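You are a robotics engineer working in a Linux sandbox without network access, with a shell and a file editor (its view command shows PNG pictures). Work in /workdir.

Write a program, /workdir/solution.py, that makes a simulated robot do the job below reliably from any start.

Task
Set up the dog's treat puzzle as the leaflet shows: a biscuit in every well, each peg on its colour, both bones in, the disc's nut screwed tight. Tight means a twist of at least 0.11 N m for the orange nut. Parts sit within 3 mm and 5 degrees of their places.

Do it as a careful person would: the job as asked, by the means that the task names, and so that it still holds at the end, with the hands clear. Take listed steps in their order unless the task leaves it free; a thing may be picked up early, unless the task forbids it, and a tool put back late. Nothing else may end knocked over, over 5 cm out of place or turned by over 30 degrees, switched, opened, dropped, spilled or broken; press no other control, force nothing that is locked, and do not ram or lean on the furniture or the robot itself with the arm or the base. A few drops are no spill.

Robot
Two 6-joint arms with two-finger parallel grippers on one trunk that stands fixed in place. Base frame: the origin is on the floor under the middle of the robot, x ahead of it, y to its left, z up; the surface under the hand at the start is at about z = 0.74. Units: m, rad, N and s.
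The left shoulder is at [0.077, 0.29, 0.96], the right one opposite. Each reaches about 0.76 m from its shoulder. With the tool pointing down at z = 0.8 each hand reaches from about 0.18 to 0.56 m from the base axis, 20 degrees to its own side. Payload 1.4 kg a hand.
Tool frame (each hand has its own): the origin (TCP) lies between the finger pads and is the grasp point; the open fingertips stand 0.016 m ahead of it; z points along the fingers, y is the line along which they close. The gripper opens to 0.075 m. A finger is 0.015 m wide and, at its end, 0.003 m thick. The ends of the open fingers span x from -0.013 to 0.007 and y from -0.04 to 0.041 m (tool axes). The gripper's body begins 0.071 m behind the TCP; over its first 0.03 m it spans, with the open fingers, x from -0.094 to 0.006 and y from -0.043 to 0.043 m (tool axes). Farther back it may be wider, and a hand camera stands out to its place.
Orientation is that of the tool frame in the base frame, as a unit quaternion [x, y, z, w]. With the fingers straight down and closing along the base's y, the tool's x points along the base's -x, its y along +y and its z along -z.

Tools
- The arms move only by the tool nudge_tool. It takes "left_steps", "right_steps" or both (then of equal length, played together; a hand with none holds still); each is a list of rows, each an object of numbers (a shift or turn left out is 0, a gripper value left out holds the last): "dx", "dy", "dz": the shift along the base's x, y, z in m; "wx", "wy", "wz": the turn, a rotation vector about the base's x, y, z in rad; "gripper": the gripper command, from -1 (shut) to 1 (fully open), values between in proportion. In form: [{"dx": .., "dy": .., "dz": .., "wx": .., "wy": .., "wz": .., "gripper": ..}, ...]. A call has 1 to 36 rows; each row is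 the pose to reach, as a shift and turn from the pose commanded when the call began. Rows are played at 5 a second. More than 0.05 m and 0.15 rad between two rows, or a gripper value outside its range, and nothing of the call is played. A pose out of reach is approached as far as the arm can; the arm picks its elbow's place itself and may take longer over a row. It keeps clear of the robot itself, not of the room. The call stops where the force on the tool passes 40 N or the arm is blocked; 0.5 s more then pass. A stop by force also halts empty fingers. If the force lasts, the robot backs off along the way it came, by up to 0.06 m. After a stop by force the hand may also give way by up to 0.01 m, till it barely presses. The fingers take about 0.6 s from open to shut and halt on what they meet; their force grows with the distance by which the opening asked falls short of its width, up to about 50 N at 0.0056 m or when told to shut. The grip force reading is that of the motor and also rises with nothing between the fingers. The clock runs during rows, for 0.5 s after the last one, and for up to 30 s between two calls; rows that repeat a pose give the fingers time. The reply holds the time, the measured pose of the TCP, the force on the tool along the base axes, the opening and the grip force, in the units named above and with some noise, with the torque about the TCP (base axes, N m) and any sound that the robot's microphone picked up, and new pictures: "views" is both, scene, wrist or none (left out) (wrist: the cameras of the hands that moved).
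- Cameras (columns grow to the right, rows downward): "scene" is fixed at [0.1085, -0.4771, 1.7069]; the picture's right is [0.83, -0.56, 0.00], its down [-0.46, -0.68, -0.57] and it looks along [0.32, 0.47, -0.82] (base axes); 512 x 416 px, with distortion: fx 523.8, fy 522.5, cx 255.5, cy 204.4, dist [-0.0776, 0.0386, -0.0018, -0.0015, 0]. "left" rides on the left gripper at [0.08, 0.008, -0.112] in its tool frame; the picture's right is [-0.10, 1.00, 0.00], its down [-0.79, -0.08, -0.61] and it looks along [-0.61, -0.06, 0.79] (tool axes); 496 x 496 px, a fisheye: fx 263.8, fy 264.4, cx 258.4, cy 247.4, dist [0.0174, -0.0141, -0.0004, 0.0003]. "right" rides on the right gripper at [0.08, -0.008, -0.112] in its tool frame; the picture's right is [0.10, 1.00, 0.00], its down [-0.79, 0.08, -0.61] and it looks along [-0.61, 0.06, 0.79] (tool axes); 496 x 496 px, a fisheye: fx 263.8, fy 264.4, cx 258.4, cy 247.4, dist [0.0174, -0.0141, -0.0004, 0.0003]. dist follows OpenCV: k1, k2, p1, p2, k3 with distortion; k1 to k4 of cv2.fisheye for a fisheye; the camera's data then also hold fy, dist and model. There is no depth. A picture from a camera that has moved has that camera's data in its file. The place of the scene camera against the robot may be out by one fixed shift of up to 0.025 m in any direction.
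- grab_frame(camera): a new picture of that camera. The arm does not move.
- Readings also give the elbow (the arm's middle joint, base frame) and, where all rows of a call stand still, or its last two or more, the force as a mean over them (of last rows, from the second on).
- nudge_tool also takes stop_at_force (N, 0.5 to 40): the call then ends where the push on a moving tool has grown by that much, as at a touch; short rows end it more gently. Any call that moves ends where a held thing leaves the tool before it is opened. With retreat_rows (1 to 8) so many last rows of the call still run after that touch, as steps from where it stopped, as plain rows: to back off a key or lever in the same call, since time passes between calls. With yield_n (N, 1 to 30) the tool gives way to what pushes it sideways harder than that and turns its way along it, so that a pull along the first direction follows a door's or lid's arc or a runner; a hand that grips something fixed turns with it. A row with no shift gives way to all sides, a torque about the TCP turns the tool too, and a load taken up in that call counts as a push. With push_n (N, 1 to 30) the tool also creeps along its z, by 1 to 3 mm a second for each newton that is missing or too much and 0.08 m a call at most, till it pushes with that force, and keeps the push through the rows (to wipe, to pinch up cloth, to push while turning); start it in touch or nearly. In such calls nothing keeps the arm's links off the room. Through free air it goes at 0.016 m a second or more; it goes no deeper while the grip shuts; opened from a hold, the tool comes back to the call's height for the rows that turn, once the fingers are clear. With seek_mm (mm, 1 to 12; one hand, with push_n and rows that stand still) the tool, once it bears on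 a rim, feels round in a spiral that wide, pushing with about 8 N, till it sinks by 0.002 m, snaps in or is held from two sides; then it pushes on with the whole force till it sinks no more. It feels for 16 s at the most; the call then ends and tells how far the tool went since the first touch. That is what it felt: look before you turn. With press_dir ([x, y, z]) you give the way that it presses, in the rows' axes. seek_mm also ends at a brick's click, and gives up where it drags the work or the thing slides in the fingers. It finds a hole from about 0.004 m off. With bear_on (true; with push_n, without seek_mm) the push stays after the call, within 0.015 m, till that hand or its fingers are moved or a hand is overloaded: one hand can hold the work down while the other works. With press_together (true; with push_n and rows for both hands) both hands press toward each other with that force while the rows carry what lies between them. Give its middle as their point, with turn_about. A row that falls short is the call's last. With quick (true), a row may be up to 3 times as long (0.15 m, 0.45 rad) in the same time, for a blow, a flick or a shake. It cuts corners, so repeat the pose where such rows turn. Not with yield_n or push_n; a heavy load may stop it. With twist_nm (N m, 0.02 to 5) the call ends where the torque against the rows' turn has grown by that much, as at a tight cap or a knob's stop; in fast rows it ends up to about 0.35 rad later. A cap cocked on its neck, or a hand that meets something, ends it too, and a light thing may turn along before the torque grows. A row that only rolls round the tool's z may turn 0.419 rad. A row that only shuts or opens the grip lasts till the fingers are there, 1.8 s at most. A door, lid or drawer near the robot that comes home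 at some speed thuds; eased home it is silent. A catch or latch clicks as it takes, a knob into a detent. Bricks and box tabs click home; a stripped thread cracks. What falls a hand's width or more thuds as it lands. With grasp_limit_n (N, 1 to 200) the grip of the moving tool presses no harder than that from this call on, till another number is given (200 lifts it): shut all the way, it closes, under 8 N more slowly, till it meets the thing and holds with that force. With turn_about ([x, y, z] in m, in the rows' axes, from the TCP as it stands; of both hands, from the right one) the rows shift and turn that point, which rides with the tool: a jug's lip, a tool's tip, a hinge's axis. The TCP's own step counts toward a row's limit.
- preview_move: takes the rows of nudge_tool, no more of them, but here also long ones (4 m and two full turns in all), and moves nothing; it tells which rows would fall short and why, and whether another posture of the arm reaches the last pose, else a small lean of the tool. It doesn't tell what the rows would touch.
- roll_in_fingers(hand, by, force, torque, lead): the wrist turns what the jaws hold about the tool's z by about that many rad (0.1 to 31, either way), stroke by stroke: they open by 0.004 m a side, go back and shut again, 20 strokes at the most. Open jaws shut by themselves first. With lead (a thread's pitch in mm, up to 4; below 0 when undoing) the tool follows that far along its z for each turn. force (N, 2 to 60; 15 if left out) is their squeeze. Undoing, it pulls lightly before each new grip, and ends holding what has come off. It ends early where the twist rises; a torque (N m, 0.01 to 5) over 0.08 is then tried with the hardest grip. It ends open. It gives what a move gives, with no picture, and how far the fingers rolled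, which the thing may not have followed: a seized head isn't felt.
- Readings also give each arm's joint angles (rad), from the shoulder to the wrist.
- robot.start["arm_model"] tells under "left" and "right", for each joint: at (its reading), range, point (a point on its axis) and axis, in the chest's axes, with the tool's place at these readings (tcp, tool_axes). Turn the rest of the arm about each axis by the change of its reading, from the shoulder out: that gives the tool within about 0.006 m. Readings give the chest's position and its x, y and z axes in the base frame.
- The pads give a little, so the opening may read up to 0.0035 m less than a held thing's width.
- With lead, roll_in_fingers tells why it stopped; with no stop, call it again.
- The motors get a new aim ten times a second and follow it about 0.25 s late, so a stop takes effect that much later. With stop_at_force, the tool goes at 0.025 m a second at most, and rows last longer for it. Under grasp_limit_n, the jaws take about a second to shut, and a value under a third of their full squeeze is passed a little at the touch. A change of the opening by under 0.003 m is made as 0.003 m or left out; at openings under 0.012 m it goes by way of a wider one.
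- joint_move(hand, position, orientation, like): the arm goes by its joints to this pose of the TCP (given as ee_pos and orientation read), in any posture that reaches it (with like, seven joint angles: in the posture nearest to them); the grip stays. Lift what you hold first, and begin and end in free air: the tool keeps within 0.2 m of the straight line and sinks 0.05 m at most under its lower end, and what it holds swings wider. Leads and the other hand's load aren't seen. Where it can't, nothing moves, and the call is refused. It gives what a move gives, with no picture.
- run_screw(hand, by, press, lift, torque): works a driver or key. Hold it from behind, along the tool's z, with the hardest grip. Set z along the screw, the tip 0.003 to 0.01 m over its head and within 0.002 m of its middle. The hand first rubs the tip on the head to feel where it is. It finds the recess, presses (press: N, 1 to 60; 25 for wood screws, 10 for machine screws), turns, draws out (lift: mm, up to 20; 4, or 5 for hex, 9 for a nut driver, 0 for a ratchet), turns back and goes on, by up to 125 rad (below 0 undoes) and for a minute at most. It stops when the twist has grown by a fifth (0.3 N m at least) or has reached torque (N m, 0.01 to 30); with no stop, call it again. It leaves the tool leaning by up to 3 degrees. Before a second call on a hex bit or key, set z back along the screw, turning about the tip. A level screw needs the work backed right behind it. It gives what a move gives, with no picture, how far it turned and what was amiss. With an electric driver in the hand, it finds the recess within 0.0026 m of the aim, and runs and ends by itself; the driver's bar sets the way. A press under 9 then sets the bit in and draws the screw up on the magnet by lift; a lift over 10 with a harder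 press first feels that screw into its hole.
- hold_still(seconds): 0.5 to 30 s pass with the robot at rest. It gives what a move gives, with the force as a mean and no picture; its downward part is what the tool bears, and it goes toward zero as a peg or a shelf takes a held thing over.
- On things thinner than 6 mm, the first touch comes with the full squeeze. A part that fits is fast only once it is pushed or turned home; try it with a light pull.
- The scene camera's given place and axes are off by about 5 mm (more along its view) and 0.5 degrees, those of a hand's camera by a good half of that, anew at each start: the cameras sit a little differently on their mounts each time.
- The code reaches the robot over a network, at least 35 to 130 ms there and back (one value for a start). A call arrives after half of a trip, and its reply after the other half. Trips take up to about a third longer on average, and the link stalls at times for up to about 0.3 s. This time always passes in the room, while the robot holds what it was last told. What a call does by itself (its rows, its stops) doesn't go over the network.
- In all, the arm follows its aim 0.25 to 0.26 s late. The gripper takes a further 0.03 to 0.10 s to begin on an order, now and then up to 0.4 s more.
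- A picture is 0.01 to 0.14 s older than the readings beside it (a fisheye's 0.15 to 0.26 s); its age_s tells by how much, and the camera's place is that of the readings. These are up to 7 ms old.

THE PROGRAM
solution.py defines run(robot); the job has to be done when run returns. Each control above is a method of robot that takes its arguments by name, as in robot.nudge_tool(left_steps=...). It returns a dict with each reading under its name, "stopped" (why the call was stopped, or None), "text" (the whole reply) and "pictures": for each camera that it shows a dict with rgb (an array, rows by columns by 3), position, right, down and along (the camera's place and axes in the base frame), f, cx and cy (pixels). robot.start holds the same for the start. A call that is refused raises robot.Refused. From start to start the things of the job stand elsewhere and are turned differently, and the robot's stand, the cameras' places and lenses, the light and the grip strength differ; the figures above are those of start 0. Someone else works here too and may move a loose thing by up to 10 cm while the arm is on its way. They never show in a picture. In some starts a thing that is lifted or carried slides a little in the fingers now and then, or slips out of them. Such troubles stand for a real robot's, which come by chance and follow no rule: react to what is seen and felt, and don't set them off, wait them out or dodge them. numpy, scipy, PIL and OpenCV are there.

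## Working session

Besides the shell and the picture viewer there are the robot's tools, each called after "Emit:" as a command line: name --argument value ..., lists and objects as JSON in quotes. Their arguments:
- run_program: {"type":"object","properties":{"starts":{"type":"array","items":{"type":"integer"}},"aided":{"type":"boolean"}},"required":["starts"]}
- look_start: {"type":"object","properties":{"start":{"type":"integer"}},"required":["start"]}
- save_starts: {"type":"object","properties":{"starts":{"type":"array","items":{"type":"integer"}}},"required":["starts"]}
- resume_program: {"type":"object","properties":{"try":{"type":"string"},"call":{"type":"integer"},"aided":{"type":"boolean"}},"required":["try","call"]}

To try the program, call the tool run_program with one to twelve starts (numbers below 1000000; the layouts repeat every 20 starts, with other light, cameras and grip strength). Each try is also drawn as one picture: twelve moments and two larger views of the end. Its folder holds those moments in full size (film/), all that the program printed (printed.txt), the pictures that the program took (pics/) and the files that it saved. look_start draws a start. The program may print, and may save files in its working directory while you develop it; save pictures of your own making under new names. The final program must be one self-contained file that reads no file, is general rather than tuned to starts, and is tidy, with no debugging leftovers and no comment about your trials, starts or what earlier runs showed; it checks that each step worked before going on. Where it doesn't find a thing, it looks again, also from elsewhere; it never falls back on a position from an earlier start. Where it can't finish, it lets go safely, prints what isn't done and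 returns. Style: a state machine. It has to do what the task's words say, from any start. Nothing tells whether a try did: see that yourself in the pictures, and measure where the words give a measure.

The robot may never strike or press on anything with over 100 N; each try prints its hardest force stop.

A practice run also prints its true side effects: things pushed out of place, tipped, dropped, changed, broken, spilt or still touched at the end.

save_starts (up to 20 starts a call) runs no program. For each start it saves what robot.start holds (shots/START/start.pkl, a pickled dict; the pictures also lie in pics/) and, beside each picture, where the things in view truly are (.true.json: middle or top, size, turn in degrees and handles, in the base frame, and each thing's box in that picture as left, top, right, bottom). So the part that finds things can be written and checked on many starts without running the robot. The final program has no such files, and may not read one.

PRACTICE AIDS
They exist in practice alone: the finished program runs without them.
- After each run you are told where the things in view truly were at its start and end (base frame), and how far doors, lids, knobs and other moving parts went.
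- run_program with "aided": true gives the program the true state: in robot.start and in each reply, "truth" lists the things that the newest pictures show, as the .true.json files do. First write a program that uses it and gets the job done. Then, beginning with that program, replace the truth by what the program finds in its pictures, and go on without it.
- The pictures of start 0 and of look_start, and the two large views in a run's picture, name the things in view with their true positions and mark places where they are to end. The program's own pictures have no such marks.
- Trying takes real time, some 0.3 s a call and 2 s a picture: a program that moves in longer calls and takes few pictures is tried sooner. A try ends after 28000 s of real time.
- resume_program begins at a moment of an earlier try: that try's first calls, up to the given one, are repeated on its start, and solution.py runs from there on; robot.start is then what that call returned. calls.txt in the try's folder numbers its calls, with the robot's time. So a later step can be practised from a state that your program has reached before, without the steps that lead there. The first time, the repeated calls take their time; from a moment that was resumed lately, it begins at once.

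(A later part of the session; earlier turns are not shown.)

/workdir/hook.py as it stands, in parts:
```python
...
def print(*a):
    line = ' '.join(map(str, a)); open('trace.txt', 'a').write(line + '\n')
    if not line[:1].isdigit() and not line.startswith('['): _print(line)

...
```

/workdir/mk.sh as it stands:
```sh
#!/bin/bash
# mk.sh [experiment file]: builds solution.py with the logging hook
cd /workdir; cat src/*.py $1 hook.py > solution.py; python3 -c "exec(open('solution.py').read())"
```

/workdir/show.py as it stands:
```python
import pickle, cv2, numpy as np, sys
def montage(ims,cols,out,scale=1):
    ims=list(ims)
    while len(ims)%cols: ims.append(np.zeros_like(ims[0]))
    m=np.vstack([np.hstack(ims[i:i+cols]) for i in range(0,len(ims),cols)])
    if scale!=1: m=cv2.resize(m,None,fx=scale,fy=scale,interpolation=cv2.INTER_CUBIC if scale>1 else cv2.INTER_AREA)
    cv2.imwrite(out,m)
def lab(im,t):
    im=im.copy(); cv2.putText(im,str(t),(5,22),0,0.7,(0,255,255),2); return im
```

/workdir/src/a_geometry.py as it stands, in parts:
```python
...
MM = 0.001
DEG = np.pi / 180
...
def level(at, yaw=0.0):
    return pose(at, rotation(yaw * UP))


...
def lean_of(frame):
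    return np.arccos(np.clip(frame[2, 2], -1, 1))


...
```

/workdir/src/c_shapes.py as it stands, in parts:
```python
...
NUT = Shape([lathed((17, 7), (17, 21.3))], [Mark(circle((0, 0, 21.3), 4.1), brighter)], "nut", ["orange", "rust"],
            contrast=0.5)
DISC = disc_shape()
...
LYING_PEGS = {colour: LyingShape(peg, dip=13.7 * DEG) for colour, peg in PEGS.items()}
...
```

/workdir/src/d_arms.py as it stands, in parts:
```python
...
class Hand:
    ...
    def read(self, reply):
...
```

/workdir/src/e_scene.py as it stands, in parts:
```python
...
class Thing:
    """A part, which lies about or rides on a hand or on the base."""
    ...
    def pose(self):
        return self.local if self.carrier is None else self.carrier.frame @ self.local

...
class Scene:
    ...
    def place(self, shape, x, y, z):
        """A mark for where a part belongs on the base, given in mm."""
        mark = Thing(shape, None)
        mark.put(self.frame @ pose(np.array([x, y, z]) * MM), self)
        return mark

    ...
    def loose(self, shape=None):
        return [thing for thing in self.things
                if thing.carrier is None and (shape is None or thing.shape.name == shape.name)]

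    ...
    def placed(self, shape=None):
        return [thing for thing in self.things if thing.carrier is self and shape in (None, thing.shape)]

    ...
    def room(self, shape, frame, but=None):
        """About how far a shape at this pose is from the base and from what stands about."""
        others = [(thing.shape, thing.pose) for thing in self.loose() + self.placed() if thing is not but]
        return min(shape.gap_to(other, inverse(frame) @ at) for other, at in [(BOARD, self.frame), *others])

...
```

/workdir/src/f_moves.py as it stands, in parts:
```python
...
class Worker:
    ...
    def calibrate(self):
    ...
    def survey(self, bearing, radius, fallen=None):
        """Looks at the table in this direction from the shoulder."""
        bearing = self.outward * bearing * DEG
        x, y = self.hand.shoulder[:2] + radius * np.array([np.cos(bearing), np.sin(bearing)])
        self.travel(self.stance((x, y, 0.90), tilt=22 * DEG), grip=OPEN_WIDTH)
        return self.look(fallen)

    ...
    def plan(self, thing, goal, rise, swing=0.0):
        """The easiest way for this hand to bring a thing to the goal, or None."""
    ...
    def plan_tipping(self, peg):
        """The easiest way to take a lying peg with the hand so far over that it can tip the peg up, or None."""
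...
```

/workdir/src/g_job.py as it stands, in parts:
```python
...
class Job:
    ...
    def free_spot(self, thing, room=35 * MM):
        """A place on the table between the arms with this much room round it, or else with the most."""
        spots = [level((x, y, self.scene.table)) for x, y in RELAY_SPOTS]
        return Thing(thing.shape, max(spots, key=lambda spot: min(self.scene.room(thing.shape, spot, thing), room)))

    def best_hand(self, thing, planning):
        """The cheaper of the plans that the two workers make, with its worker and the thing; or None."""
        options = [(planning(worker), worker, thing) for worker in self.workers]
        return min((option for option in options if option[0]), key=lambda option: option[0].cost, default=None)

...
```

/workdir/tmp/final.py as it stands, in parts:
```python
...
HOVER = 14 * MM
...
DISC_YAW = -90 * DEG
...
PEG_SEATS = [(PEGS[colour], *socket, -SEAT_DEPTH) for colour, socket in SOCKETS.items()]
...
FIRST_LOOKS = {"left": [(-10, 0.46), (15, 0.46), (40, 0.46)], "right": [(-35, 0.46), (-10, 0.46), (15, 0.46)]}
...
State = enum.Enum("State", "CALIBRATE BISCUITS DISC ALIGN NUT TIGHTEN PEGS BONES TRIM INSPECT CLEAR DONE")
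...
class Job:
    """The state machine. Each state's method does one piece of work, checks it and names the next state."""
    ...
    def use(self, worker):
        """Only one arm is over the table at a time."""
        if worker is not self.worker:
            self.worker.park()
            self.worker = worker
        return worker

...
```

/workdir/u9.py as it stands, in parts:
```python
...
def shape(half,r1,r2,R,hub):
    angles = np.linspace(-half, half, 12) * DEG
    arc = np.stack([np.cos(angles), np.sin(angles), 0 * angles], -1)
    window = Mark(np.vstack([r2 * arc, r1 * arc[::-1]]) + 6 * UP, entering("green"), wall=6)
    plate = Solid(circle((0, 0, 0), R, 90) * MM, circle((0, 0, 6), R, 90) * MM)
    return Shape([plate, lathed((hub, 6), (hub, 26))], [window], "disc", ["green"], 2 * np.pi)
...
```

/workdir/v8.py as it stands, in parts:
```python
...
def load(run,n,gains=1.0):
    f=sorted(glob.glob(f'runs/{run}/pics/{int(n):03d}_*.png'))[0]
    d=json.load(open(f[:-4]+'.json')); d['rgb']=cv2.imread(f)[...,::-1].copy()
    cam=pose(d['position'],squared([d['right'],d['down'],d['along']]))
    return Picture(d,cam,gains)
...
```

```bash
cd /workdir; cat src/g_job.py
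```

```text
# ---------------------------------------------------------------- the job

DISC_YAW = -90 * DEG
NUT_SEAT = 26
NUT_START = 33
PITCH = 1.25 * MM
SEATING_TWIST = 0.15
FINAL_TWIST = 0.22
STROKES_ALLOWED = 45
SETBACKS_ALLOWED = 10
TIPPING_ROOM = 110 * MM

PEG_SEATS = [(PEGS[colour], *socket, -SEAT_DEPTH) for colour, socket in SOCKETS.items()]
BONE_SEATS = [(BONE, *recess, -SEAT_DEPTH) for recess in RECESSES]

# Places on the table that both hands reach, the handiest first.
RELAY_SPOTS = [(x, y) for x in (0.365, 0.335, 0.305, 0.275) for y in (0.0, 0.05, -0.05)] + [(0.305, -0.2)]

# Looks at the table: the bearing from the shoulder, outward in degrees, and the distance.
FIRST_LOOKS = {"left": [(-10, 0.46), (15, 0.46), (40, 0.46)], "right": [(-35, 0.46), (-10, 0.46), (15, 0.46)]}
SEARCHES = [(-35, 0.46), (-10, 0.46), (15, 0.46), (40, 0.46), (30, 0.32), (0, 0.32), (-30, 0.32), (-55, 0.34),
            (-25, 0.55), (0, 0.55), (25, 0.55)]

State = enum.Enum("State", "CALIBRATE BISCUITS DISC ALIGN NUT TIGHTEN PEGS BONES TRIM INSPECT CLEAR DONE")

TASKS = {State.CALIBRATE: "finding the base", State.BISCUITS: "a biscuit in every well",
         State.DISC: "the disc on its stud", State.ALIGN: "the disc's window toward the bones",
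         State.NUT: "the nut on the stud", State.TIGHTEN: "the nut screwed tight",
         State.PEGS: "each peg on its colour", State.BONES: "both bones in", State.TRIM: "the disc set straight",
         State.INSPECT: "the last check", State.CLEAR: "the hands clear"}


class Job:
    """The state machine. Each state's method does one piece of work, checks it and names the next state."""

    def __init__(self, robot):
        self.scene = Scene()
        self.troubles = (Setback, Stopped, robot.Refused)
        self.workers = [Worker(robot, side, self.scene) for side in ("left", "right")]
        self.worker = self.workers[0]
        self.empty_wells = list(WELLS)
        self.sought, self.retrying = None, False
        self.steps = {State.CALIBRATE: self.calibrate, State.BISCUITS: self.biscuits, State.DISC: self.disc,
                      State.ALIGN: self.align, State.NUT: self.nut, State.TIGHTEN: self.tighten, State.PEGS: self.pegs,
                      State.BONES: self.bones, State.TRIM: self.trim, State.INSPECT: self.inspect,
                      State.CLEAR: self.clear}

    def run(self):
        state, setbacks = State.CALIBRATE, collections.Counter()
        while state is not State.DONE:
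            try:
                trace("state", None, [], state.name)
                state = self.steps[state]()
                self.retrying = False
            except self.troubles as trouble:
                print(f"Setback at {TASKS[state]}: {trouble}")
                self.recover()
                self.retrying = True
                setbacks[state] += 1
                if setbacks[state] > SETBACKS_ALLOWED:
                    left = [task for other, task in TASKS.items() if state.value <= other.value < State.CLEAR.value]
                    print("Not done:", "; ".join(left) or TASKS[state])
                    state = State.CLEAR if left else State.DONE

    def recover(self):
        """Sets down what the hand still holds. Otherwise opens it and looks from several sides at what is under it."""
        worker, scene = self.worker, self.scene
        try:
            if worker.held and worker.grips(worker.held):
                worker.lift_off()
                if scene.base_lost:
                    worker.find_base()
                worker.set_down(worker.facing(self.free_spot(worker.held)))
                return
        except self.troubles as trouble:
            print(f"Setback while setting down: {trouble}")
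        try:
            doubted = [thing for thing in scene.loose() if length(thing.middle - worker.hand.tool[:3, 3]) < 25 * MM]
            scene.forget(worker.held, *doubted)
            worker.let_go()
            if scene.base_lost:
                worker.find_base()
            elif self.sought:
                worker.search_round(worker.hand.tool[:3, 3], self.sought)
        except self.troubles as trouble:
            print(f"Setback while letting go: {trouble}")

    # ---- shared steps

    def use(self, worker):
        """Only one arm is over the table at a time."""
        if worker is not self.worker:
            self.worker.park()
            self.worker = worker
        return worker

    def nearest(self, point):
        return self.use(min(self.workers, key=lambda worker: length(worker.hand.shoulder - point)))

    def find(self, shape, wanted=1):
        """The loose parts of this kind. While too few are known, the hands look about."""
        for worker in sorted(self.workers, key=lambda worker: worker is not self.worker):
            for bearing, distance in SEARCHES:
                if len(self.scene.loose(shape)) < wanted:
                    self.use(worker).survey(bearing, distance, shape)
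        if wanted and not self.scene.loose(shape):
            raise Setback(f"no {shape.name} was found")
        return self.scene.loose(shape)

    def free_spot(self, thing, room=35 * MM):
        """A place on the table between the arms with this much room round it, or else with the most."""
        spots = [level((x, y, self.scene.table)) for x, y in RELAY_SPOTS]
        return Thing(thing.shape, max(spots, key=lambda spot: min(self.scene.room(thing.shape, spot, thing), room)))

    def best_hand(self, thing, planning):
        """The cheaper of the plans that the two workers make, with its worker and the thing; or None."""
        options = [(planning(worker), worker, thing) for worker in self.workers]
        return min((option for option in options if option[0]), key=lambda option: option[0].cost, default=None)

    def easiest(self, goal, rise, swing=0.0):
        """The best plan for bringing a loose part to the goal. Parts that lie on the base go first."""
        def remoteness(thing):
            return length(thing.middle - goal.middle) - self.scene.on_board(thing.middle)

        for thing in sorted(self.find(goal.shape), key=remoteness):
            option = self.best_hand(thing, lambda worker: worker.plan(thing, goal.pose, rise, swing))
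            if option:
                return option
        return None

    def fetch(self, goal, rise, swing=0.0):
        """Gets a part into a hand that reaches its goal, by way of the table if no one hand can do it."""
        self.sought = goal.shape
        if self.toppled(goal.shape):
            self.stand_up(goal.shape)
        option = self.easiest(goal, rise, swing)
        if not option:
            self.relay(self.free_spot(goal))
            option = self.easiest(goal, rise, swing)
        return self.pick(option, goal)

    def relay(self, spot):
        self.pick(self.easiest(spot, HOVER), spot).set_down(spot)

    def pick(self, option, goal):
        if not option:
            self.scene.forget(*self.scene.loose(goal.shape))
            raise Setback(f"no hand can take the {goal.shape.name}")
        plan, worker, thing = option
        if thing.shape is not goal.shape and thing.shape in LYING_PEGS.values():
            raise Setback(f"the {goal.shape.name} has toppled")
        trace("plan", thing, thing.pose[:3, 3], worker.hand.side, np.round(np.array(plan[1:]) / [DEG, MM, 1, DEG, DEG]).tolist())
        self.use(worker).take(thing, goal, plan)
        return worker

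    def toppled(self, shape):
        return next((thing for thing in self.find(shape) if thing.shape in LYING_PEGS.values()), None)

    def stand_up(self, shape):
        """Sets a toppled peg on its foot. Where there is no room for that, it is first laid down in the open."""
        for _ in range(4):
            peg = self.toppled(shape)
            if not peg:
                return
            option = self.best_hand(peg, lambda worker: worker.plan_tipping(peg))
            if option and not self.scene.on_board(peg.middle):
                plan, worker, _ = option
                trace("tip", peg, peg.pose[:3, 3], worker.hand.side, np.round(np.array(plan[1:]) / [DEG, MM, 1, DEG, DEG]).tolist())
                self.use(worker).tip_up(peg, plan)
            else:
                self.relay(self.free_spot(peg, TIPPING_ROOM))
            self.scene.forget(*self.scene.loose(shape))
            self.worker.search_round(self.worker.hand.tool[:3, 3], shape)
        raise Setback(f"the {shape.name} does not stand up")

    def views_of(self, point, views=CLOSE_VIEWS):
        """Pictures of a place on the base, by the hand at work unless that is too far off."""
        if length((point - self.worker.hand.shoulder)[:2]) > 0.64:
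            self.nearest(point)
        return self.worker.views_of(point, views)

    def filled(self, well):
        """Whether most looks from different sides show a biscuit in a well."""
        pictures = self.views_of(self.scene.place(BISCUIT, *well, 0).middle, CLOSE_VIEWS[1:])
        return sum(self.scene.holds_biscuit(picture, well) for picture in pictures) > 1

    def confirm(self, goal):
        """Whether a part is seen in this place. If it is not, what was thought to be there counts as loose."""
        scene, self.sought = self.scene, goal.shape
        thing = scene.at(goal) or Thing(goal.shape, goal.pose)
        if not any(scene.sits(picture, thing, goal) for picture in self.views_of(goal.middle, SLANTING_VIEWS)):
            thing.put(thing.pose, None)
            return False
        if thing not in scene.things:
            scene.things.append(thing)
        return True

    def vacant(self, seats):
        goals = [self.scene.place(*seat) for seat in seats]
        return [goal for goal in goals if self.scene.at(goal) not in self.scene.placed()]

    def insert(self, goal, rim):
        """Brings a part to its seat, which lies this deep under a rim, and checks it from above."""
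        if self.retrying and self.confirm(goal):
            return
        worker = self.fetch(goal, rim + HOVER)
        for _ in range(3):
            worker.bring(goal, rim, 1.2 * MM)
            if worker.sink(goal):
                break
            worker.lift_off()
        else:
            raise Setback(f"the {goal.shape.name} does not go in")
        worker.release(goal)
        if not self.confirm(goal):
            raise Setback(f"the {goal.shape.name} is not in its place")

    def disc_error(self):
        """How far the disc has yet to turn."""
        disc = self.scene.placed(DISC)[0]
        if not any(self.scene.refit(picture, disc) for picture in self.views_of(disc.middle, CLOSE_VIEWS[1:])):
            raise Setback("the disc is not seen")
        trace("align", disc, [], wrapped(DISC_YAW - yaw_of(disc.local)) / DEG, round(disc.fit.share, 2))
        return wrapped(DISC_YAW - yaw_of(disc.local))

    # ---- the states

    def calibrate(self):
        for worker in self.workers:
            self.use(worker).calibrate()
            for bearing, distance in FIRST_LOOKS[worker.hand.side]:
                worker.survey(bearing, distance)
        return State.BISCUITS

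    def biscuits(self):
        """The farthest well comes first, so that no biscuit is carried over a full one."""
        scene = self.scene
        if self.retrying and len(scene.loose(BISCUIT)) < len(self.empty_wells):
            self.empty_wells = [well for well in self.empty_wells if not self.filled(well)]
            self.find(BISCUIT, len(self.empty_wells))
        if not self.empty_wells:
            return State.DISC
        supply = np.median([biscuit.middle for biscuit in self.find(BISCUIT)], 0)
        well = max(self.empty_wells, key=lambda well: length(scene.place(BISCUIT, *well, 0).middle - supply))
        goal = scene.place(BISCUIT, *well, -WELL_DEPTH)
        worker = self.fetch(goal, WELL_DEPTH * MM + HOVER)
        worker.drop_in(goal, (WELL_DEPTH - rim_depth(well)) * MM)
        if not any(scene.holds_biscuit(picture, well) for picture in self.views_of(goal.middle)):
            raise Setback("the biscuit is not in its well")
        self.empty_wells.remove(well)
        return State.BISCUITS

    def disc(self):
        self.insert(self.scene.place(DISC, 0, 0, 0), STUD_HEIGHT * MM)
        return State.ALIGN

    def align(self):
        disc = self.scene.placed(DISC)[0]
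        worker = self.nearest(disc.middle)
        for _ in range(5):
            angle = np.clip(self.disc_error(), -2 * SWING, 2 * SWING)
            if abs(angle) < 1.5 * DEG:
                return State.NUT
            worker.grip_on_stud(disc, -angle / 2, HOLDS[DISC].force)
            before = heading_of(worker.hand.tool)
            worker.swing(worker.hand.tool, angle)
            disc.local = level((0, 0, 0), yaw_of(disc.local) + heading_of(worker.hand.tool) - before)
            worker.let_go()
        raise Setback("the disc does not turn into place")

    def nut(self):
        """Gives the nut its first turn. A light pull tells whether it has caught the thread."""
        goal = self.scene.place(NUT, 0, 0, NUT_START)
        if self.retrying and self.confirm(goal):
            return State.TIGHTEN
        worker = self.fetch(goal, HOVER, SWING)
        hand, nut = worker.hand, worker.held
        for _ in range(3):
            worker.bring(goal, (STUD_HEIGHT - NUT_START) * MM, 1 * MM)
            worker.sink(goal)
            start = worker.holding_at(goal, -8 * MM)
            hand.go(start, speed=0.02)
            trace("nut on", nut, step_to(goal.pose, nut.pose), hand.force.tolist())
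            worker.swing(start, -2 * SWING)
            down = hand.tool
            hand.go(raised(down, 12 * MM), speed=0.03)
            trace("pull", nut, step_to(down, hand.tool), hand.force.tolist())
            if step_to(down, hand.tool)[2] < 3 * MM and worker.height_over(goal) < 5 * MM:
                nut.put(goal.pose, self.scene)
                hand.go(down, speed=0.03)
                worker.let_go()
                return State.TIGHTEN
        raise Setback("the nut does not catch the thread")

    def tighten(self):
        nut = self.scene.placed(NUT)[0]
        worker = self.nearest(nut.middle)
        tilt = worker.grip_on_stud(nut, SWING, RUNNING_GRIP)
        idle_twists = []
        for stroke in range(STROKES_ALLOWED):
            stopped = worker.swing(worker.astride(nut, SWING, tilt), -2 * SWING, twist_nm=SEATING_TWIST)
            trace("stroke", nut, [nut.local[2, 3]], stroke, worker.hand.twist, worker.hand.width, worker.hand.force.tolist(), (stopped or "")[:70])
            if not stopped:
                idle_twists.append(worker.hand.twist)
                nut.local[2, 3] = max(nut.local[2, 3] - PITCH * SWING / np.pi, NUT_SEAT * MM)
            worker.regrip(nut, tilt, look=stopped or stroke % 4 == 3)
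            if stopped:
                friction = max(np.median(idle_twists), 0) if idle_twists else 0.05
                if worker.wind(nut, tilt, friction + FINAL_TWIST):
                    worker.let_go()
                    if nut.local[2, 3] > (NUT_SEAT + 2.5) * MM:
                        raise Setback("the nut binds above its seat")
                    return State.PEGS
                worker.regrip(nut, tilt, look=True)
        raise Setback("the nut does not get tight")

    def pegs(self):
        for goal in self.vacant(PEG_SEATS):
            self.insert(goal, SEAT_DEPTH * MM)
            return State.PEGS
        return State.BONES

    def bones(self):
        for goal in self.vacant(BONE_SEATS):
            self.insert(goal, SEAT_DEPTH * MM)
            return State.BONES
        return State.TRIM

    def trim(self):
        """The disc spins freely under its nut, so the work on the base may have turned it."""
        disc = self.scene.placed(DISC)[0]
        for _ in range(6):
            angle = self.disc_error()
            if abs(angle) < 2.5 * DEG:
                return State.INSPECT
            self.nearest((disc.pose @ RIM_FRAME)[:3, 3]).turn_by_rim(disc, np.clip(angle, -15 * DEG, 15 * DEG))
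        raise Setback("the disc does not turn into place")

    def inspect(self):
        """Looks once more at the pegs and bones. One that is out of place is put in again."""
        if self.vacant(PEG_SEATS + BONE_SEATS):
            return State.PEGS
        for seat in BONE_SEATS + PEG_SEATS:
            if not self.confirm(self.scene.place(*seat)):
                raise Setback(f"the {seat[0].name} has left its place")
        return State.CLEAR

    def clear(self):
        self.worker.park()
        return State.DONE


def run(robot):
    Job(robot).run()
```

```bash
cd /workdir; cat v14.py; echo -----; sed -n 1,60p v8.py; echo -----; cut -c1-200 x10.py | head -70; echo ----; cat hook.py; ls runs | tail -20
```

```text
exec(open('v8.py').read().split("if __name__")[0])
import pickle, time, types
run='040_start66'
R=types.SimpleNamespace(start=pickle.load(open('shots/46/start.pkl','rb')),Refused=KeyError)
def setup():
    job=Job(R); sc=job.scene; sc.calibration.values[-4:]=0.53,0.085,0.778,0; sc.base_lost=False
    for seat in PEG_SEATS[:2]+[(DISC,0,0,0),(NUT,0,0,26)]: sc.things.append(sc.place(*seat))
    return job,sc
p=load(run,3); f=board_in(p); gains=balance(p,f.pose)
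def aligned(n,sc):
    p=load(run,n,gains)
    f=Fit(p,BOARD,sc.frame,spread_of(20,20,5,5),(20,14,10,6,3,2),sc.hidden(board=False))
    p.camera=sc.frame@inverse(f.pose)@p.camera
    return p,f
def show(t): return (type(t.shape).__name__[0],(t.middle*1000).round().tolist(),round(yaw_of(t.pose)/DEG),round(lean_of(t.pose)/DEG),t.fit and round(t.fit.share,2))
SOUGHT[:]=[s for s in SOUGHT if s[1]=='red']
if __name__=='__main__':
  _,keep=setup()
  for n in (918,921,924,927,930,936,939,942,954,957,960,963,966,969,972,975,978,981,984,987,990,996,999,1002,1005,1008,1011,1039,1075,1115,1158):
    job,sc=setup(); p,f=aligned(n,sc); t=time.time(); sc.take_stock(p,PEGS['red']); dt=time.time()-t
    if f.share<0.7: continue
    keep.take_stock(p,PEGS['red'])
    print(n,round(f.share,2),f.count,round(dt,1),[show(t) for t in sc.loose()],'| kept',[show(t) for t in keep.loose()])
-----
import sys, json, glob, numpy as np, cv2
from show import *
src=''.join(open(f).read() for f in sorted(glob.glob('src/*.py')))
g={'__name__':'s','trace':lambda *a:None}; exec(compile(src,'s','exec'),g); globals().update({k:v for k,v in g.items() if k!='__name__'})
def load(run,n,gains=1.0):
    f=sorted(glob.glob(f'runs/{run}/pics/{int(n):03d}_*.png'))[0]
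    d=json.load(open(f[:-4]+'.json')); d['rgb']=cv2.imread(f)[...,::-1].copy()
    cam=pose(d['position'],squared([d['right'],d['down'],d['along']]))
    return Picture(d,cam,gains)
def board_in(p):
    fits=[Fit(p,BOARD,gs,spread_of(20,20,5,5),(20,14,10,6,3,2)) for gs in board_guesses(p,0.778)]
    return max(fits,key=lambda f:f.count*f.share)
if __name__=='__main__':
    run='037_start46'
    p=load(run,45); f=board_in(p); gains=balance(p,f.pose); print(f.share,f.count,gains)
    ims=[]
    for n in (74,78,81,791,795,802):
        p=load(run,n,gains)
        sm=cv2.GaussianBlur(p.rgb,(0,0),0.8); mask=(unlike(sm,'cream')<1)&(sm.mean(-1)>70)
        im=np.clip(p.rgb,0,255).astype(np.uint8)[...,::-1].copy(); im[mask]=(0.5*im[mask]+[0,127,0]).astype(np.uint8)
        for b in blobs(p,'cream',3600e-6,f.pose): cv2.circle(im,tuple(int(v) for v in b),4,(0,0,255),-1)
        ims.append(lab(im,str(n)))
    montage(ims,3,'tmp/a.png')
-----


def run(robot):
    import pickle, base64, zlib
    now = robot.start
    robot.start = pickle.loads(zlib.decompress(base64.b64decode('eJzVV3tYFNcVX2DBB5QoJmIiqcRYBcXN7LK7sMTm8gXbUYnEaLU2grjsDuzisrvuzhZRwBBDCM0YRcdQHzWf8VXrIxq1YDQZKlVUsAUhUUsFg8UHYsDWaH33zr0zwyxEoP+19/N
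    job = Job(robot); sc = job.scene
    for w in job.workers:
        h = w.hand; h.read(now)
        q = now[h.side + "_orientation"]; p = list(now[h.side + "_ee_pos"]); p[2] += 0.02
        h.read(robot.joint_move(hand=h.side, position=p, orientation=list(q), like=list(now[h.side + "_joint angles"])))
        h.command = pose(p, Rotation.from_quat(q).as_matrix())
    sc.calibration.values[-4:] = 0.53, 0.085, 0.778, 0
    for seat in PEG_SEATS + BONE_SEATS[:1] + [(DISC, 0, 0, 0), (NUT, 0, 0, 26)]:
        sc.things.append(sc.place(*seat))
    sc.placed(DISC)[0].local = level((0, 0, 0), DISC_YAW)
    job.worker = job.workers[1]
    global CALIBRATION_VIEWS
    CALIBRATION_VIEWS = [((dx, dy, dz + 0.02), a, b) for (dx, dy, dz), a, b in CALIBRATION_VIEWS]
    def first():
        for w in job.workers[::-1]:
            job.use(w).calibrate()
        w = job.use(job.workers[1])
        for bearing, distance in FIRST_LOOKS["right"]:
            w.survey(bearing, distance)
        print("known", [(t.shape.name, t.pose[:3, 3].round(3).tolist(), round(lean_of(t.pose) / DEG)) for t in sc.loose()])
        return State.BONES
    job.steps[State.CALIBRATE] = first
    job.run()
----


# ---- development only: keeps the replies for replay
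_run = run
def run(robot):
    import pickle, traceback
    log = []
    def strip(r):
        r = dict(r)
        if r.get('pictures'): r['pictures'] = {k: {a: b for a, b in v.items() if a != 'rgb'} for k, v in r['pictures'].items()}
        return r
    class Tap:
        start = robot.start
        Refused = robot.Refused
        def __getattr__(self, name):
            def call(**kw):
                try: r = getattr(robot, name)(**kw)
                except robot.Refused as e:
                    log.append((name, kw, {'refused': str(e)})); raise
                log.append((name, kw, strip(r))); globals()['CALLS'] = len(log); globals()['LAST'] = r
                if r.get('truth'): globals()['TRUTH'] = r['truth']
                return r
            return call
    log.append(('start', {}, strip(robot.start)))
    try: _run(Tap())
    finally: pickle.dump(log, open('log.pkl', 'wb')); pickle.dump(SNAPS, open('snaps.pkl', 'wb'))

def trace(what, thing=None, numbers=(), *more):
    print(globals().get('CALLS'), what, thing.shape.name if thing else '', np.round(np.array(numbers, float) * 1000, 1).tolist(), *[round(m, 2) if isinstance(m, float) else m for m in more])

_print = print
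_lines = []
def print(*a):
    line = ' '.join(map(str, a)); open('trace.txt', 'a').write(line + '\n')
    if not line[:1].isdigit() and not line.startswith('['): _print(line)

SNAPS = []
def _snap(scene, picture, hand):
    return dict(call=globals().get('CALLS', 0) - 1, side=hand.side, camera=picture.camera, gains=hand.gains, mount=hand.mount, width=hand.width, tool=hand.tool, angles=hand.angles,
                board=scene.frame, spread=scene.calibration.board_spread(hand), refits=[],
                things=[(t.shape.name, t.pose, None if t.carrier is None else 'board' if t.carrier is scene else 'hand') for t in scene.things])
_look, _refit = Scene.look, Scene.refit
def _look2(self, hand):
    before = hand.camera
    picture = _look(self, hand)
    SNAPS.append(_snap(self, picture, hand)); f = getattr(picture, 'board_fit', None)
    SNAPS[-1].update(before=before, board_fit=f and (f.share, f.count))
    return picture
def _refit2(self, picture, thing, *a, **k):
    import sys
    guess, index = thing.pose, self.things.index(thing) if thing in self.things else -1
    seen = _refit(self, picture, thing, *a, **k)
    if SNAPS: SNAPS[-1]['refits'].append(dict(by=sys._getframe(1).f_code.co_name, name=thing.shape.name, index=index, guess=guess, pose=thing.pose, seen=bool(seen), carrier=None if thing.carrier is None else 'board' if thing.carrier is self else 'hand'))
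    return seen
Scene.look, Scene.refit = _look2, _refit2
037_start48
037_start49
037_start50
037_start51
037_start52
037_start53
037_start54
039_start46
040_start55
040_start56
040_start57
040_start58
040_start59
040_start60
040_start61
040_start62
040_start63
040_start64
040_start65
040_start66
```

Emit:
save_starts --starts '[66]'

```text
shots/66: start.pkl, pics/000_scene.true.json, pics/000_right.true.json, pics/000_left.true.json
```

```bash
cd /workdir; cat > v15.py <<'EOF'
exec(open('v8.py').read().split("if __name__")[0])
import pickle, time, types
R=types.SimpleNamespace(start=pickle.load(open('shots/66/start.pkl','rb')),Refused=KeyError)
def setup():
    job=Job(R); sc=job.scene; sc.calibration.values[-4:]=0.53,0.085,0.778,0; sc.base_lost=False
    for seat in PEG_SEATS[:2]+[(DISC,0,0,0),(NUT,0,0,26)]: sc.things.append(sc.place(*seat))
    return job,sc
def pl(o): return o and (o[1].hand.side, round(o[0].cost,1), np.round(np.array(o[0][1:]) / [DEG, MM, 1, DEG, DEG]).tolist())
job,sc=setup()
peg=Thing(LYING_PEGS['red'],level((0.406,0.254,0.74),-42*DEG)); sc.things.append(peg)
print('middle',peg.shape.middle,peg.shape.height,peg.shape.radius, 'room',sc.room(peg.shape,peg.pose,peg))
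t=time.time(); print('tip',pl(job.best_hand(peg,lambda w:w.plan_tipping(peg))),time.time()-t)
spot=job.free_spot(peg,TIPPING_ROOM); print('spot',spot.pose[:3,3])
t=time.time(); print('relay',pl(job.best_hand(peg,lambda w:w.plan(peg,spot.pose,HOVER))),time.time()-t)
for xy in ((0.275,0),(0.275,0.05),(0.305,0),(0.305,-0.2),(0.335,0)):
    out=[]
    for yaw in range(-180,180,30):
        peg.local=level((*xy,0.74),yaw*DEG)
        o=job.best_hand(peg,lambda w:w.plan_tipping(peg))
        out.append((yaw,o and (o[1].hand.side[0],round(o[0].cost),round(o[0].tilt/DEG))))
    print(xy,out)
EOF
time python3 v15.py; sed -n 940,975p runs/040_start66/calls.txt | cut -c1-160; ls runs/040_start66; cat runs/040_start66/printed.txt
```

```text
middle [-0.0007342   0.          0.02402623] 0.048052454261578614 0.030375440860849204 room -0.00021005313537132697
tip None 0.46091556549072266
spot [ 0.305 -0.2    0.74 ]
relay ('left', np.float64(21.7), [-42.0, 68.0, 0.0, 20.0, -22.0]) 1.0341567993164062
(0.275, 0) [(-180, ('l', 6, 44)), (-150, None), (-120, ('l', 6, -36)), (-90, ('l', 18, -28)), (-60, ('r', 7, 42)), (-30, ('r', 8, -30)), (0, ('l', 5, -36)), (30, ('l', 8, -30)), (60, ('l', 7, 42)), (90, ('r', 18, -28)), (120, ('r', 6, -36)), (150, None)]
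(0.275, 0.05) [(-180, ('l', 5, 44)), (-150, None), (-120, ('l', 7, -36)), (-90, ('l', 4, -36)), (-60, ('l', 1, -30)), (-30, ('l', 2, -30)), (0, ('l', 5, -36)), (30, ('l', 8, -30)), (60, ('l', 7, 42)), (90, ('l', 4, 42)), (120, ('l', 1, 48)), (150, None)]
(0.305, 0) [(-180, None), (-150, None), (-120, ('l', 7, -36)), (-90, None), (-60, ('r', 7, 42)), (-30, None), (0, ('l', 16, -30)), (30, None), (60, ('l', 7, 42)), (90, None), (120, ('r', 7, -36)), (150, None)]
(0.305, -0.2) [(-180, ('r', 2, 42)), (-150, ('r', 1, 42)), (-120, ('r', 4, 42)), (-90, ('r', 7, 42)), (-60, ('r', 8, -36)), (-30, ('r', 5, -36)), (0, ('r', 2, -36)), (30, ('r', 1, -36)), (60, ('r', 4, -36)), (90, ('r', 7, -36)), (120, ('r', 8, 42)), (150, ('r', 5, 42))]
(0.335, 0) [(-180, None), (-150, None), (-120, None), (-90, None), (-60, ('r', 7, 42)), (-30, None), (0, None), (30, None), (60, None), (90, None), (120, ('r', 7, -36)), (150, None)]
940 1605.4 s nudge_tool
941 1606.5 s hold_still
942 1606.5 s grab_frame
943 1609.8 s nudge_tool
944 1610.8 s hold_still
945 1610.9 s grab_frame
946 1613.2 s nudge_tool
947 1614.3 s hold_still
948 1614.4 s grab_frame
949 1617.5 s nudge_tool
950 1618.6 s hold_still
951 1618.7 s grab_frame
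952 1621.0 s nudge_tool
953 1622.1 s hold_still
954 1622.2 s grab_frame
955 1624.5 s nudge_tool
956 1625.6 s hold_still
957 1625.7 s grab_frame
958 1628.5 s nudge_tool
959 1629.6 s hold_still
960 1629.7 s grab_frame
961 1632.6 s nudge_tool
962 1633.7 s hold_still
963 1633.8 s grab_frame
964 1636.5 s nudge_tool
965 1637.5 s hold_still
966 1637.6 s grab_frame
967 1640.2 s nudge_tool
968 1641.3 s hold_still
969 1641.4 s grab_frame
970 1644.9 s nudge_tool
971 1646.0 s hold_still
972 1646.1 s grab_frame
973 1647.5 s nudge_tool
974 1648.7 s nudge_tool
975 1650.5 s nudge_tool
calls.txt
film
film.png
pics
printed.txt
solution.py
Setback at a biscuit in every well: the biscuit is not where it was
Setback at each peg on its colour: stopped in row 3 (left hand): the held thing left the tool; the commanded pose is now the measured one
Setback at each peg on its colour: stopped in row 7 (left hand): the held thing left the tool; the commanded pose is now the measured one
Setback at each peg on its colour: stopped in row 6 (left hand): the held thing left the tool; the commanded pose is now the measured one
Setback at each peg on its colour: the red peg is not where it was
Setback at each peg on its colour: the red peg is not where it was
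Setback at each peg on its colour: the red peg is not between the fingers
Setback at each peg on its colour: the red peg is not between the fingers
Setback at each peg on its colour: the fingers did not close on the red peg
Setback at each peg on its colour: the red peg is not where it was
Setback at each peg on its colour: the red peg is not where it was
Setback at each peg on its colour: the red peg is not where it was
Not done: each peg on its colour; both bones in; the disc set straight; the last check
real	0m21.275s
user	0m21.431s
sys	0m0.028s
```

```bash
cd /workdir; python3 - <<'EOF'
import pickle, base64, zlib
s=pickle.load(open('shots/66/start.pkl','rb'))
s=dict(s); s['pictures']={k:{a:b for a,b in v.items() if a!='rgb'} for k,v in s['pictures'].items()}
s.pop('truth',None)
blob=base64.b64encode(zlib.compress(pickle.dumps(s))).decode()
open('x11.py','w').write(f'''

def run(robot):
    import pickle, base64, zlib
    now = robot.start
    robot.start = pickle.loads(zlib.decompress(base64.b64decode({blob!r})))
    job = Job(robot); sc = job.scene
    for w in job.workers:
        h = w.hand; h.read(now)
        q = now[h.side + "_orientation"]; p = list(now[h.side + "_ee_pos"]); p[2] += 0.02
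        h.read(robot.joint_move(hand=h.side, position=p, orientation=list(q), like=list(now[h.side + "_joint angles"])))
        h.command = pose(p, Rotation.from_quat(q).as_matrix())
    sc.calibration.values[-4:] = 0.53, 0.085, 0.778, 0
    for seat in PEG_SEATS[:2] + [(DISC, 0, 0, 0), (NUT, 0, 0, 26)]:
        sc.things.append(sc.place(*seat))
    sc.placed(DISC)[0].local = level((0, 0, 0), DISC_YAW)
    job.worker = job.workers[0]
    global CALIBRATION_VIEWS
    CALIBRATION_VIEWS = [((dx, dy, dz + 0.02), a, b) for (dx, dy, dz), a, b in CALIBRATION_VIEWS]
    def first():
        for w in job.workers:
            job.use(w).calibrate()
            for bearing, distance in FIRST_LOOKS[w.hand.side]:
                w.survey(bearing, distance)
        print("known", [(t.shape.name, t.pose[:3, 3].round(3).tolist(), round(lean_of(t.pose) / DEG)) for t in sc.loose()])
        return State.PEGS
    job.steps[State.CALIBRATE] = first
    job.run()
''')
EOF
./mk.sh x11.py; python3 vq.py 040_start66 400 3 948 951 954 957 960 963; cat vq.py | head -20
```

```text
# vq.py run size cols numbers...: pictures of a try by file number, upright
import sys, glob
from show import *
run,size,cols=sys.argv[1],int(sys.argv[2]),int(sys.argv[3]); ims=[]
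for n in sys.argv[4:]:
    f=sorted(glob.glob(f'runs/{run}/pics/{int(n):03d}_*.png'))[0]
    im=cv2.imread(f)
    ims.append(lab(cv2.resize((255*(im/255)**0.8).astype(np.uint8),(size,size),interpolation=cv2.INTER_AREA),n))
montage(ims,cols,'tmp/a.png')
Traceback (most recent call last):
  File "/workdir/vq.py", line 6, in <module>
    f=sorted(glob.glob(f'runs/{run}/pics/{int(n):03d}_*.png'))[0]
      ~~~~~~~~~~~~~~~~~~~~~~~~~~~~~~~~~~~~~~~~~~~~~~~~~~~~~~~~^^^
IndexError: list index out of range
```

View /workdir/tmp/a.png

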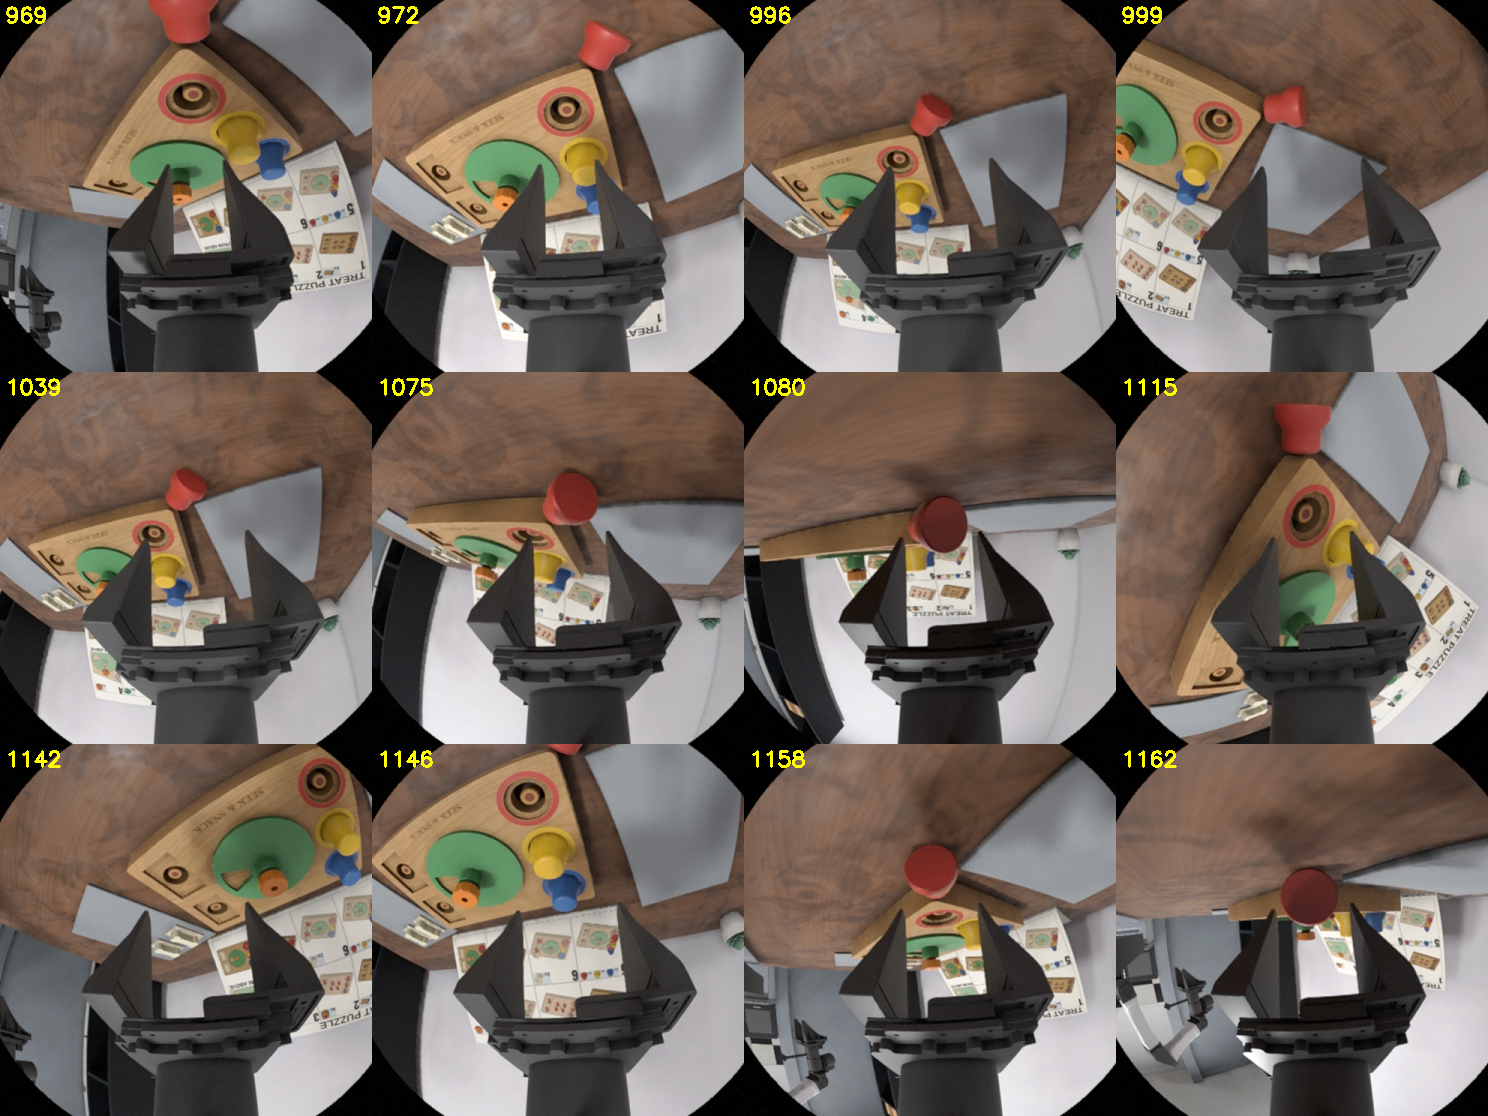

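```bash
cd /workdir; ls runs/040_start66/pics | grep png | awk -F_ '$1>=900 && $1<=1000' | tr '\n' ' '; sed -n 900,940p runs/040_start66/calls.txt | tr '\n' ';'; python3 vq.py 040_start66 400 3 936 939 942 954 957 960
```

```text
902_left.png 905_left.png 911_left.png 918_left.png 921_left.png 924_left.png 927_left.png 930_left.png 933_left.png 936_left.png 939_left.png 942_left.png 946_left.png 954_left.png 957_left.png 960_left.png 963_left.png 966_left.png 969_left.png 972_left.png 975_left.png 978_left.png 981_left.png 984_left.png 987_left.png 990_left.png 996_left.png 999_left.png 900 1548.8 s grab_frame;901 1552.1 s nudge_tool;902 1553.2 s hold_still;903 1553.3 s grab_frame;904 1555.6 s nudge_tool;905 1556.7 s hold_still;906 1556.8 s grab_frame;907 1559.9 s nudge_tool;908 1561.0 s hold_still;909 1561.0 s grab_frame;910 1563.3 s nudge_tool;911 1564.4 s hold_still;912 1564.5 s grab_frame;913 1566.8 s nudge_tool;914 1567.9 s hold_still;915 1568.0 s grab_frame;916 1570.8 s nudge_tool;917 1571.9 s hold_still;918 1572.0 s grab_frame;919 1574.8 s nudge_tool;920 1575.9 s hold_still;921 1576.0 s grab_frame;922 1578.6 s nudge_tool;923 1579.7 s hold_still;924 1579.8 s grab_frame;925 1582.4 s nudge_tool;926 1583.5 s hold_still;927 1583.6 s grab_frame;928 1587.1 s nudge_tool;929 1588.2 s hold_still;930 1588.3 s grab_frame;931 1589.7 s nudge_tool;932 1590.8 s nudge_tool;933 1592.7 s nudge_tool;934 1595.1 s nudge_tool;935 1596.2 s hold_still;936 1596.2 s grab_frame;937 1599.5 s nudge_tool;938 1600.5 s hold_still;939 1600.6 s grab_frame;940 1605.4 s nudge_tool;
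```

View /workdir/tmp/a.png

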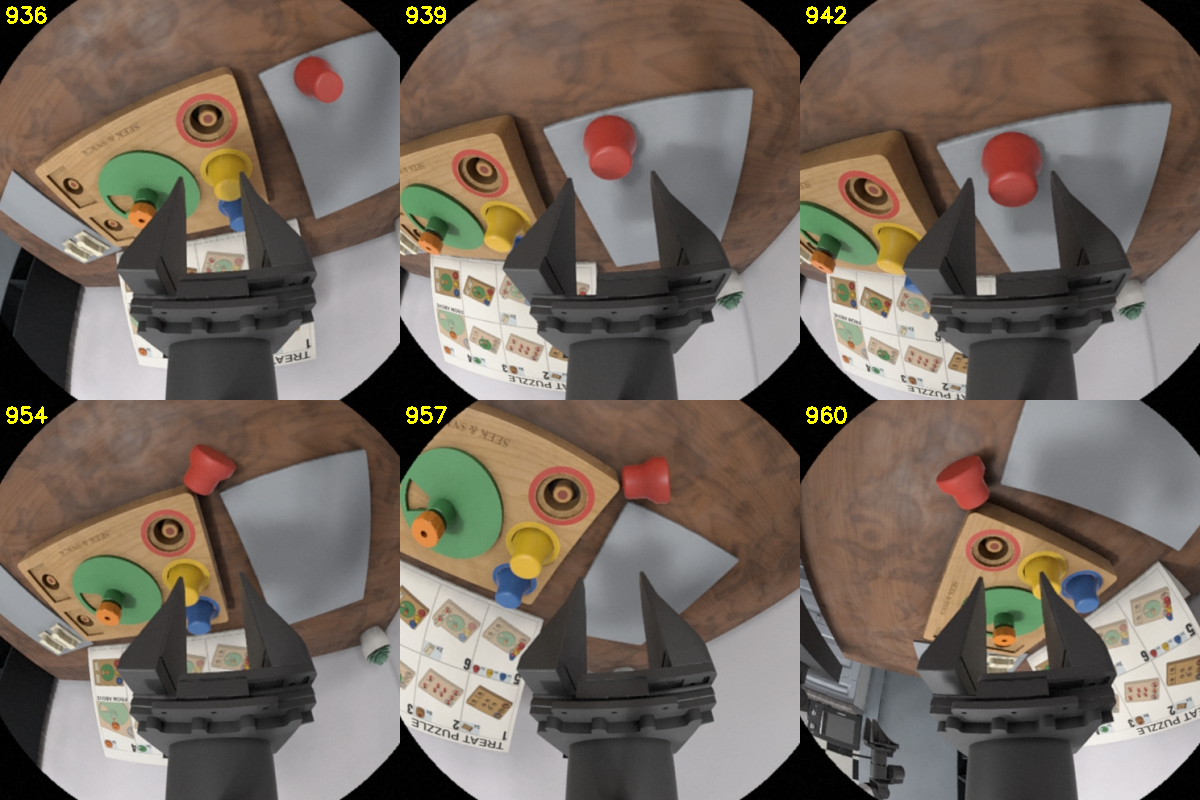

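```bash
cd /workdir; sed -n 875,903p runs/040_start66/calls.txt | tr '\n' ';'; echo; md5sum solution.py; tail -c 300 solution.py; grep -c "x11\|b64decode" solution.py
```

```text
875 1515.2 s nudge_tool;876 1516.3 s hold_still;877 1516.3 s grab_frame;878 1519.0 s nudge_tool;879 1520.1 s hold_still;880 1520.2 s grab_frame;881 1522.1 s nudge_tool;882 1523.2 s hold_still;883 1523.2 s grab_frame;884 1525.9 s nudge_tool;885 1527.5 s nudge_tool;886 1528.6 s hold_still;887 1528.7 s grab_frame;888 1532.0 s nudge_tool;889 1533.0 s nudge_tool;890 1534.2 s nudge_tool;891 1536.0 s nudge_tool;892 1537.2 s nudge_tool;893 1538.3 s hold_still;894 1538.4 s grab_frame;895 1541.7 s nudge_tool;896 1542.8 s hold_still;897 1542.9 s grab_frame;898 1547.6 s nudge_tool;899 1548.7 s hold_still;900 1548.8 s grab_frame;901 1552.1 s nudge_tool;902 1553.2 s hold_still;903 1553.3 s grab_frame;
d70e440d79ef21f4522f8d392e21c36e  solution.py
 SNAPS[-1]['refits'].append(dict(by=sys._getframe(1).f_code.co_name, name=thing.shape.name, index=index, guess=guess, pose=thing.pose, seen=bool(seen), carrier=None if thing.carrier is None else 'board' if thing.carrier is self else 'hand'))
    return seen
Scene.look, Scene.refit = _look2, _refit2
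1
```

Emit:
resume_program --try "040_start66" --call 894 --aided true

```text
start 66: the program ran to its end; ended at 2081 s after 374 calls; force stops 0; side effects: none; picture: runs/042_start66/film.png
truly, at the start (base frame, m): treat puzzle base middle [0.53, 0.085, 0.779], turned -90.0 degrees; dog biscuit middle [0.443, -0.196, 0.757], turned -168.0 degrees; dog biscuit middle [0.455, -0.251, 0.757], turned -128.0 degrees; dog biscuit middle [0.467, -0.306, 0.757], turned -88.0 degrees; dog biscuit middle [0.496, -0.188, 0.757], turned -48.0 degrees; dog biscuit middle [0.508, -0.243, 0.757], turned -8.0 degrees; dog biscuit middle [0.52, -0.297, 0.757], turned 32.0 degrees; dog biscuit middle [0.548, -0.179, 0.757], turned 72.0 degrees; dog biscuit middle [0.56, -0.234, 0.757], turned 112.0 degrees; dog biscuit middle [0.572, -0.289, 0.757], turned 152.0 degrees; red peg middle [0.462, 0.368, 0.769], turned -168.0 degrees; yellow peg middle [0.449, 0.433, 0.769], turned -168.0 degrees; blue peg middle [0.476, 0.303, 0.769], turned -168.0 degrees; bone lid middle [0.638, -0.149, 0.76], turned -78.0 degrees; bone lid middle [0.654, -0.223, 0.76], turned -78.0 degrees; green disc middle [0.609, 0.399, 0.761], turned -138.0 degrees
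truly, at the end (base frame, m): treat puzzle base middle [0.53, 0.085, 0.779], turned -90.0 degrees; red peg middle [0.461, 0.194, 0.792], turned 19.0 degrees; yellow peg middle [0.531, 0.196, 0.792], turned 166.0 degrees; blue peg middle [0.598, 0.195, 0.792], turned -180.0 degrees; bone lid middle [0.583, -0.025, 0.783], turned -90.0 degrees; bone lid middle [0.479, -0.026, 0.783], turned -90.0 degrees; green disc middle [0.529, 0.085, 0.79], turned -90.0 degrees; orange nut middle [0.53, 0.085, 0.814], turned -75.0 degrees; grey peg board middle [0.565, 0.39, 0.744], turned -78.0 degrees; grey biscuit board middle [0.568, -0.228, 0.744], turned -78.0 degrees
known [('bone', [0.669, -0.214, 0.742], 0)]
Setback at both bones in: stopped in row 9 (right hand): the held thing left the tool; the commanded pose is now the measured one
```

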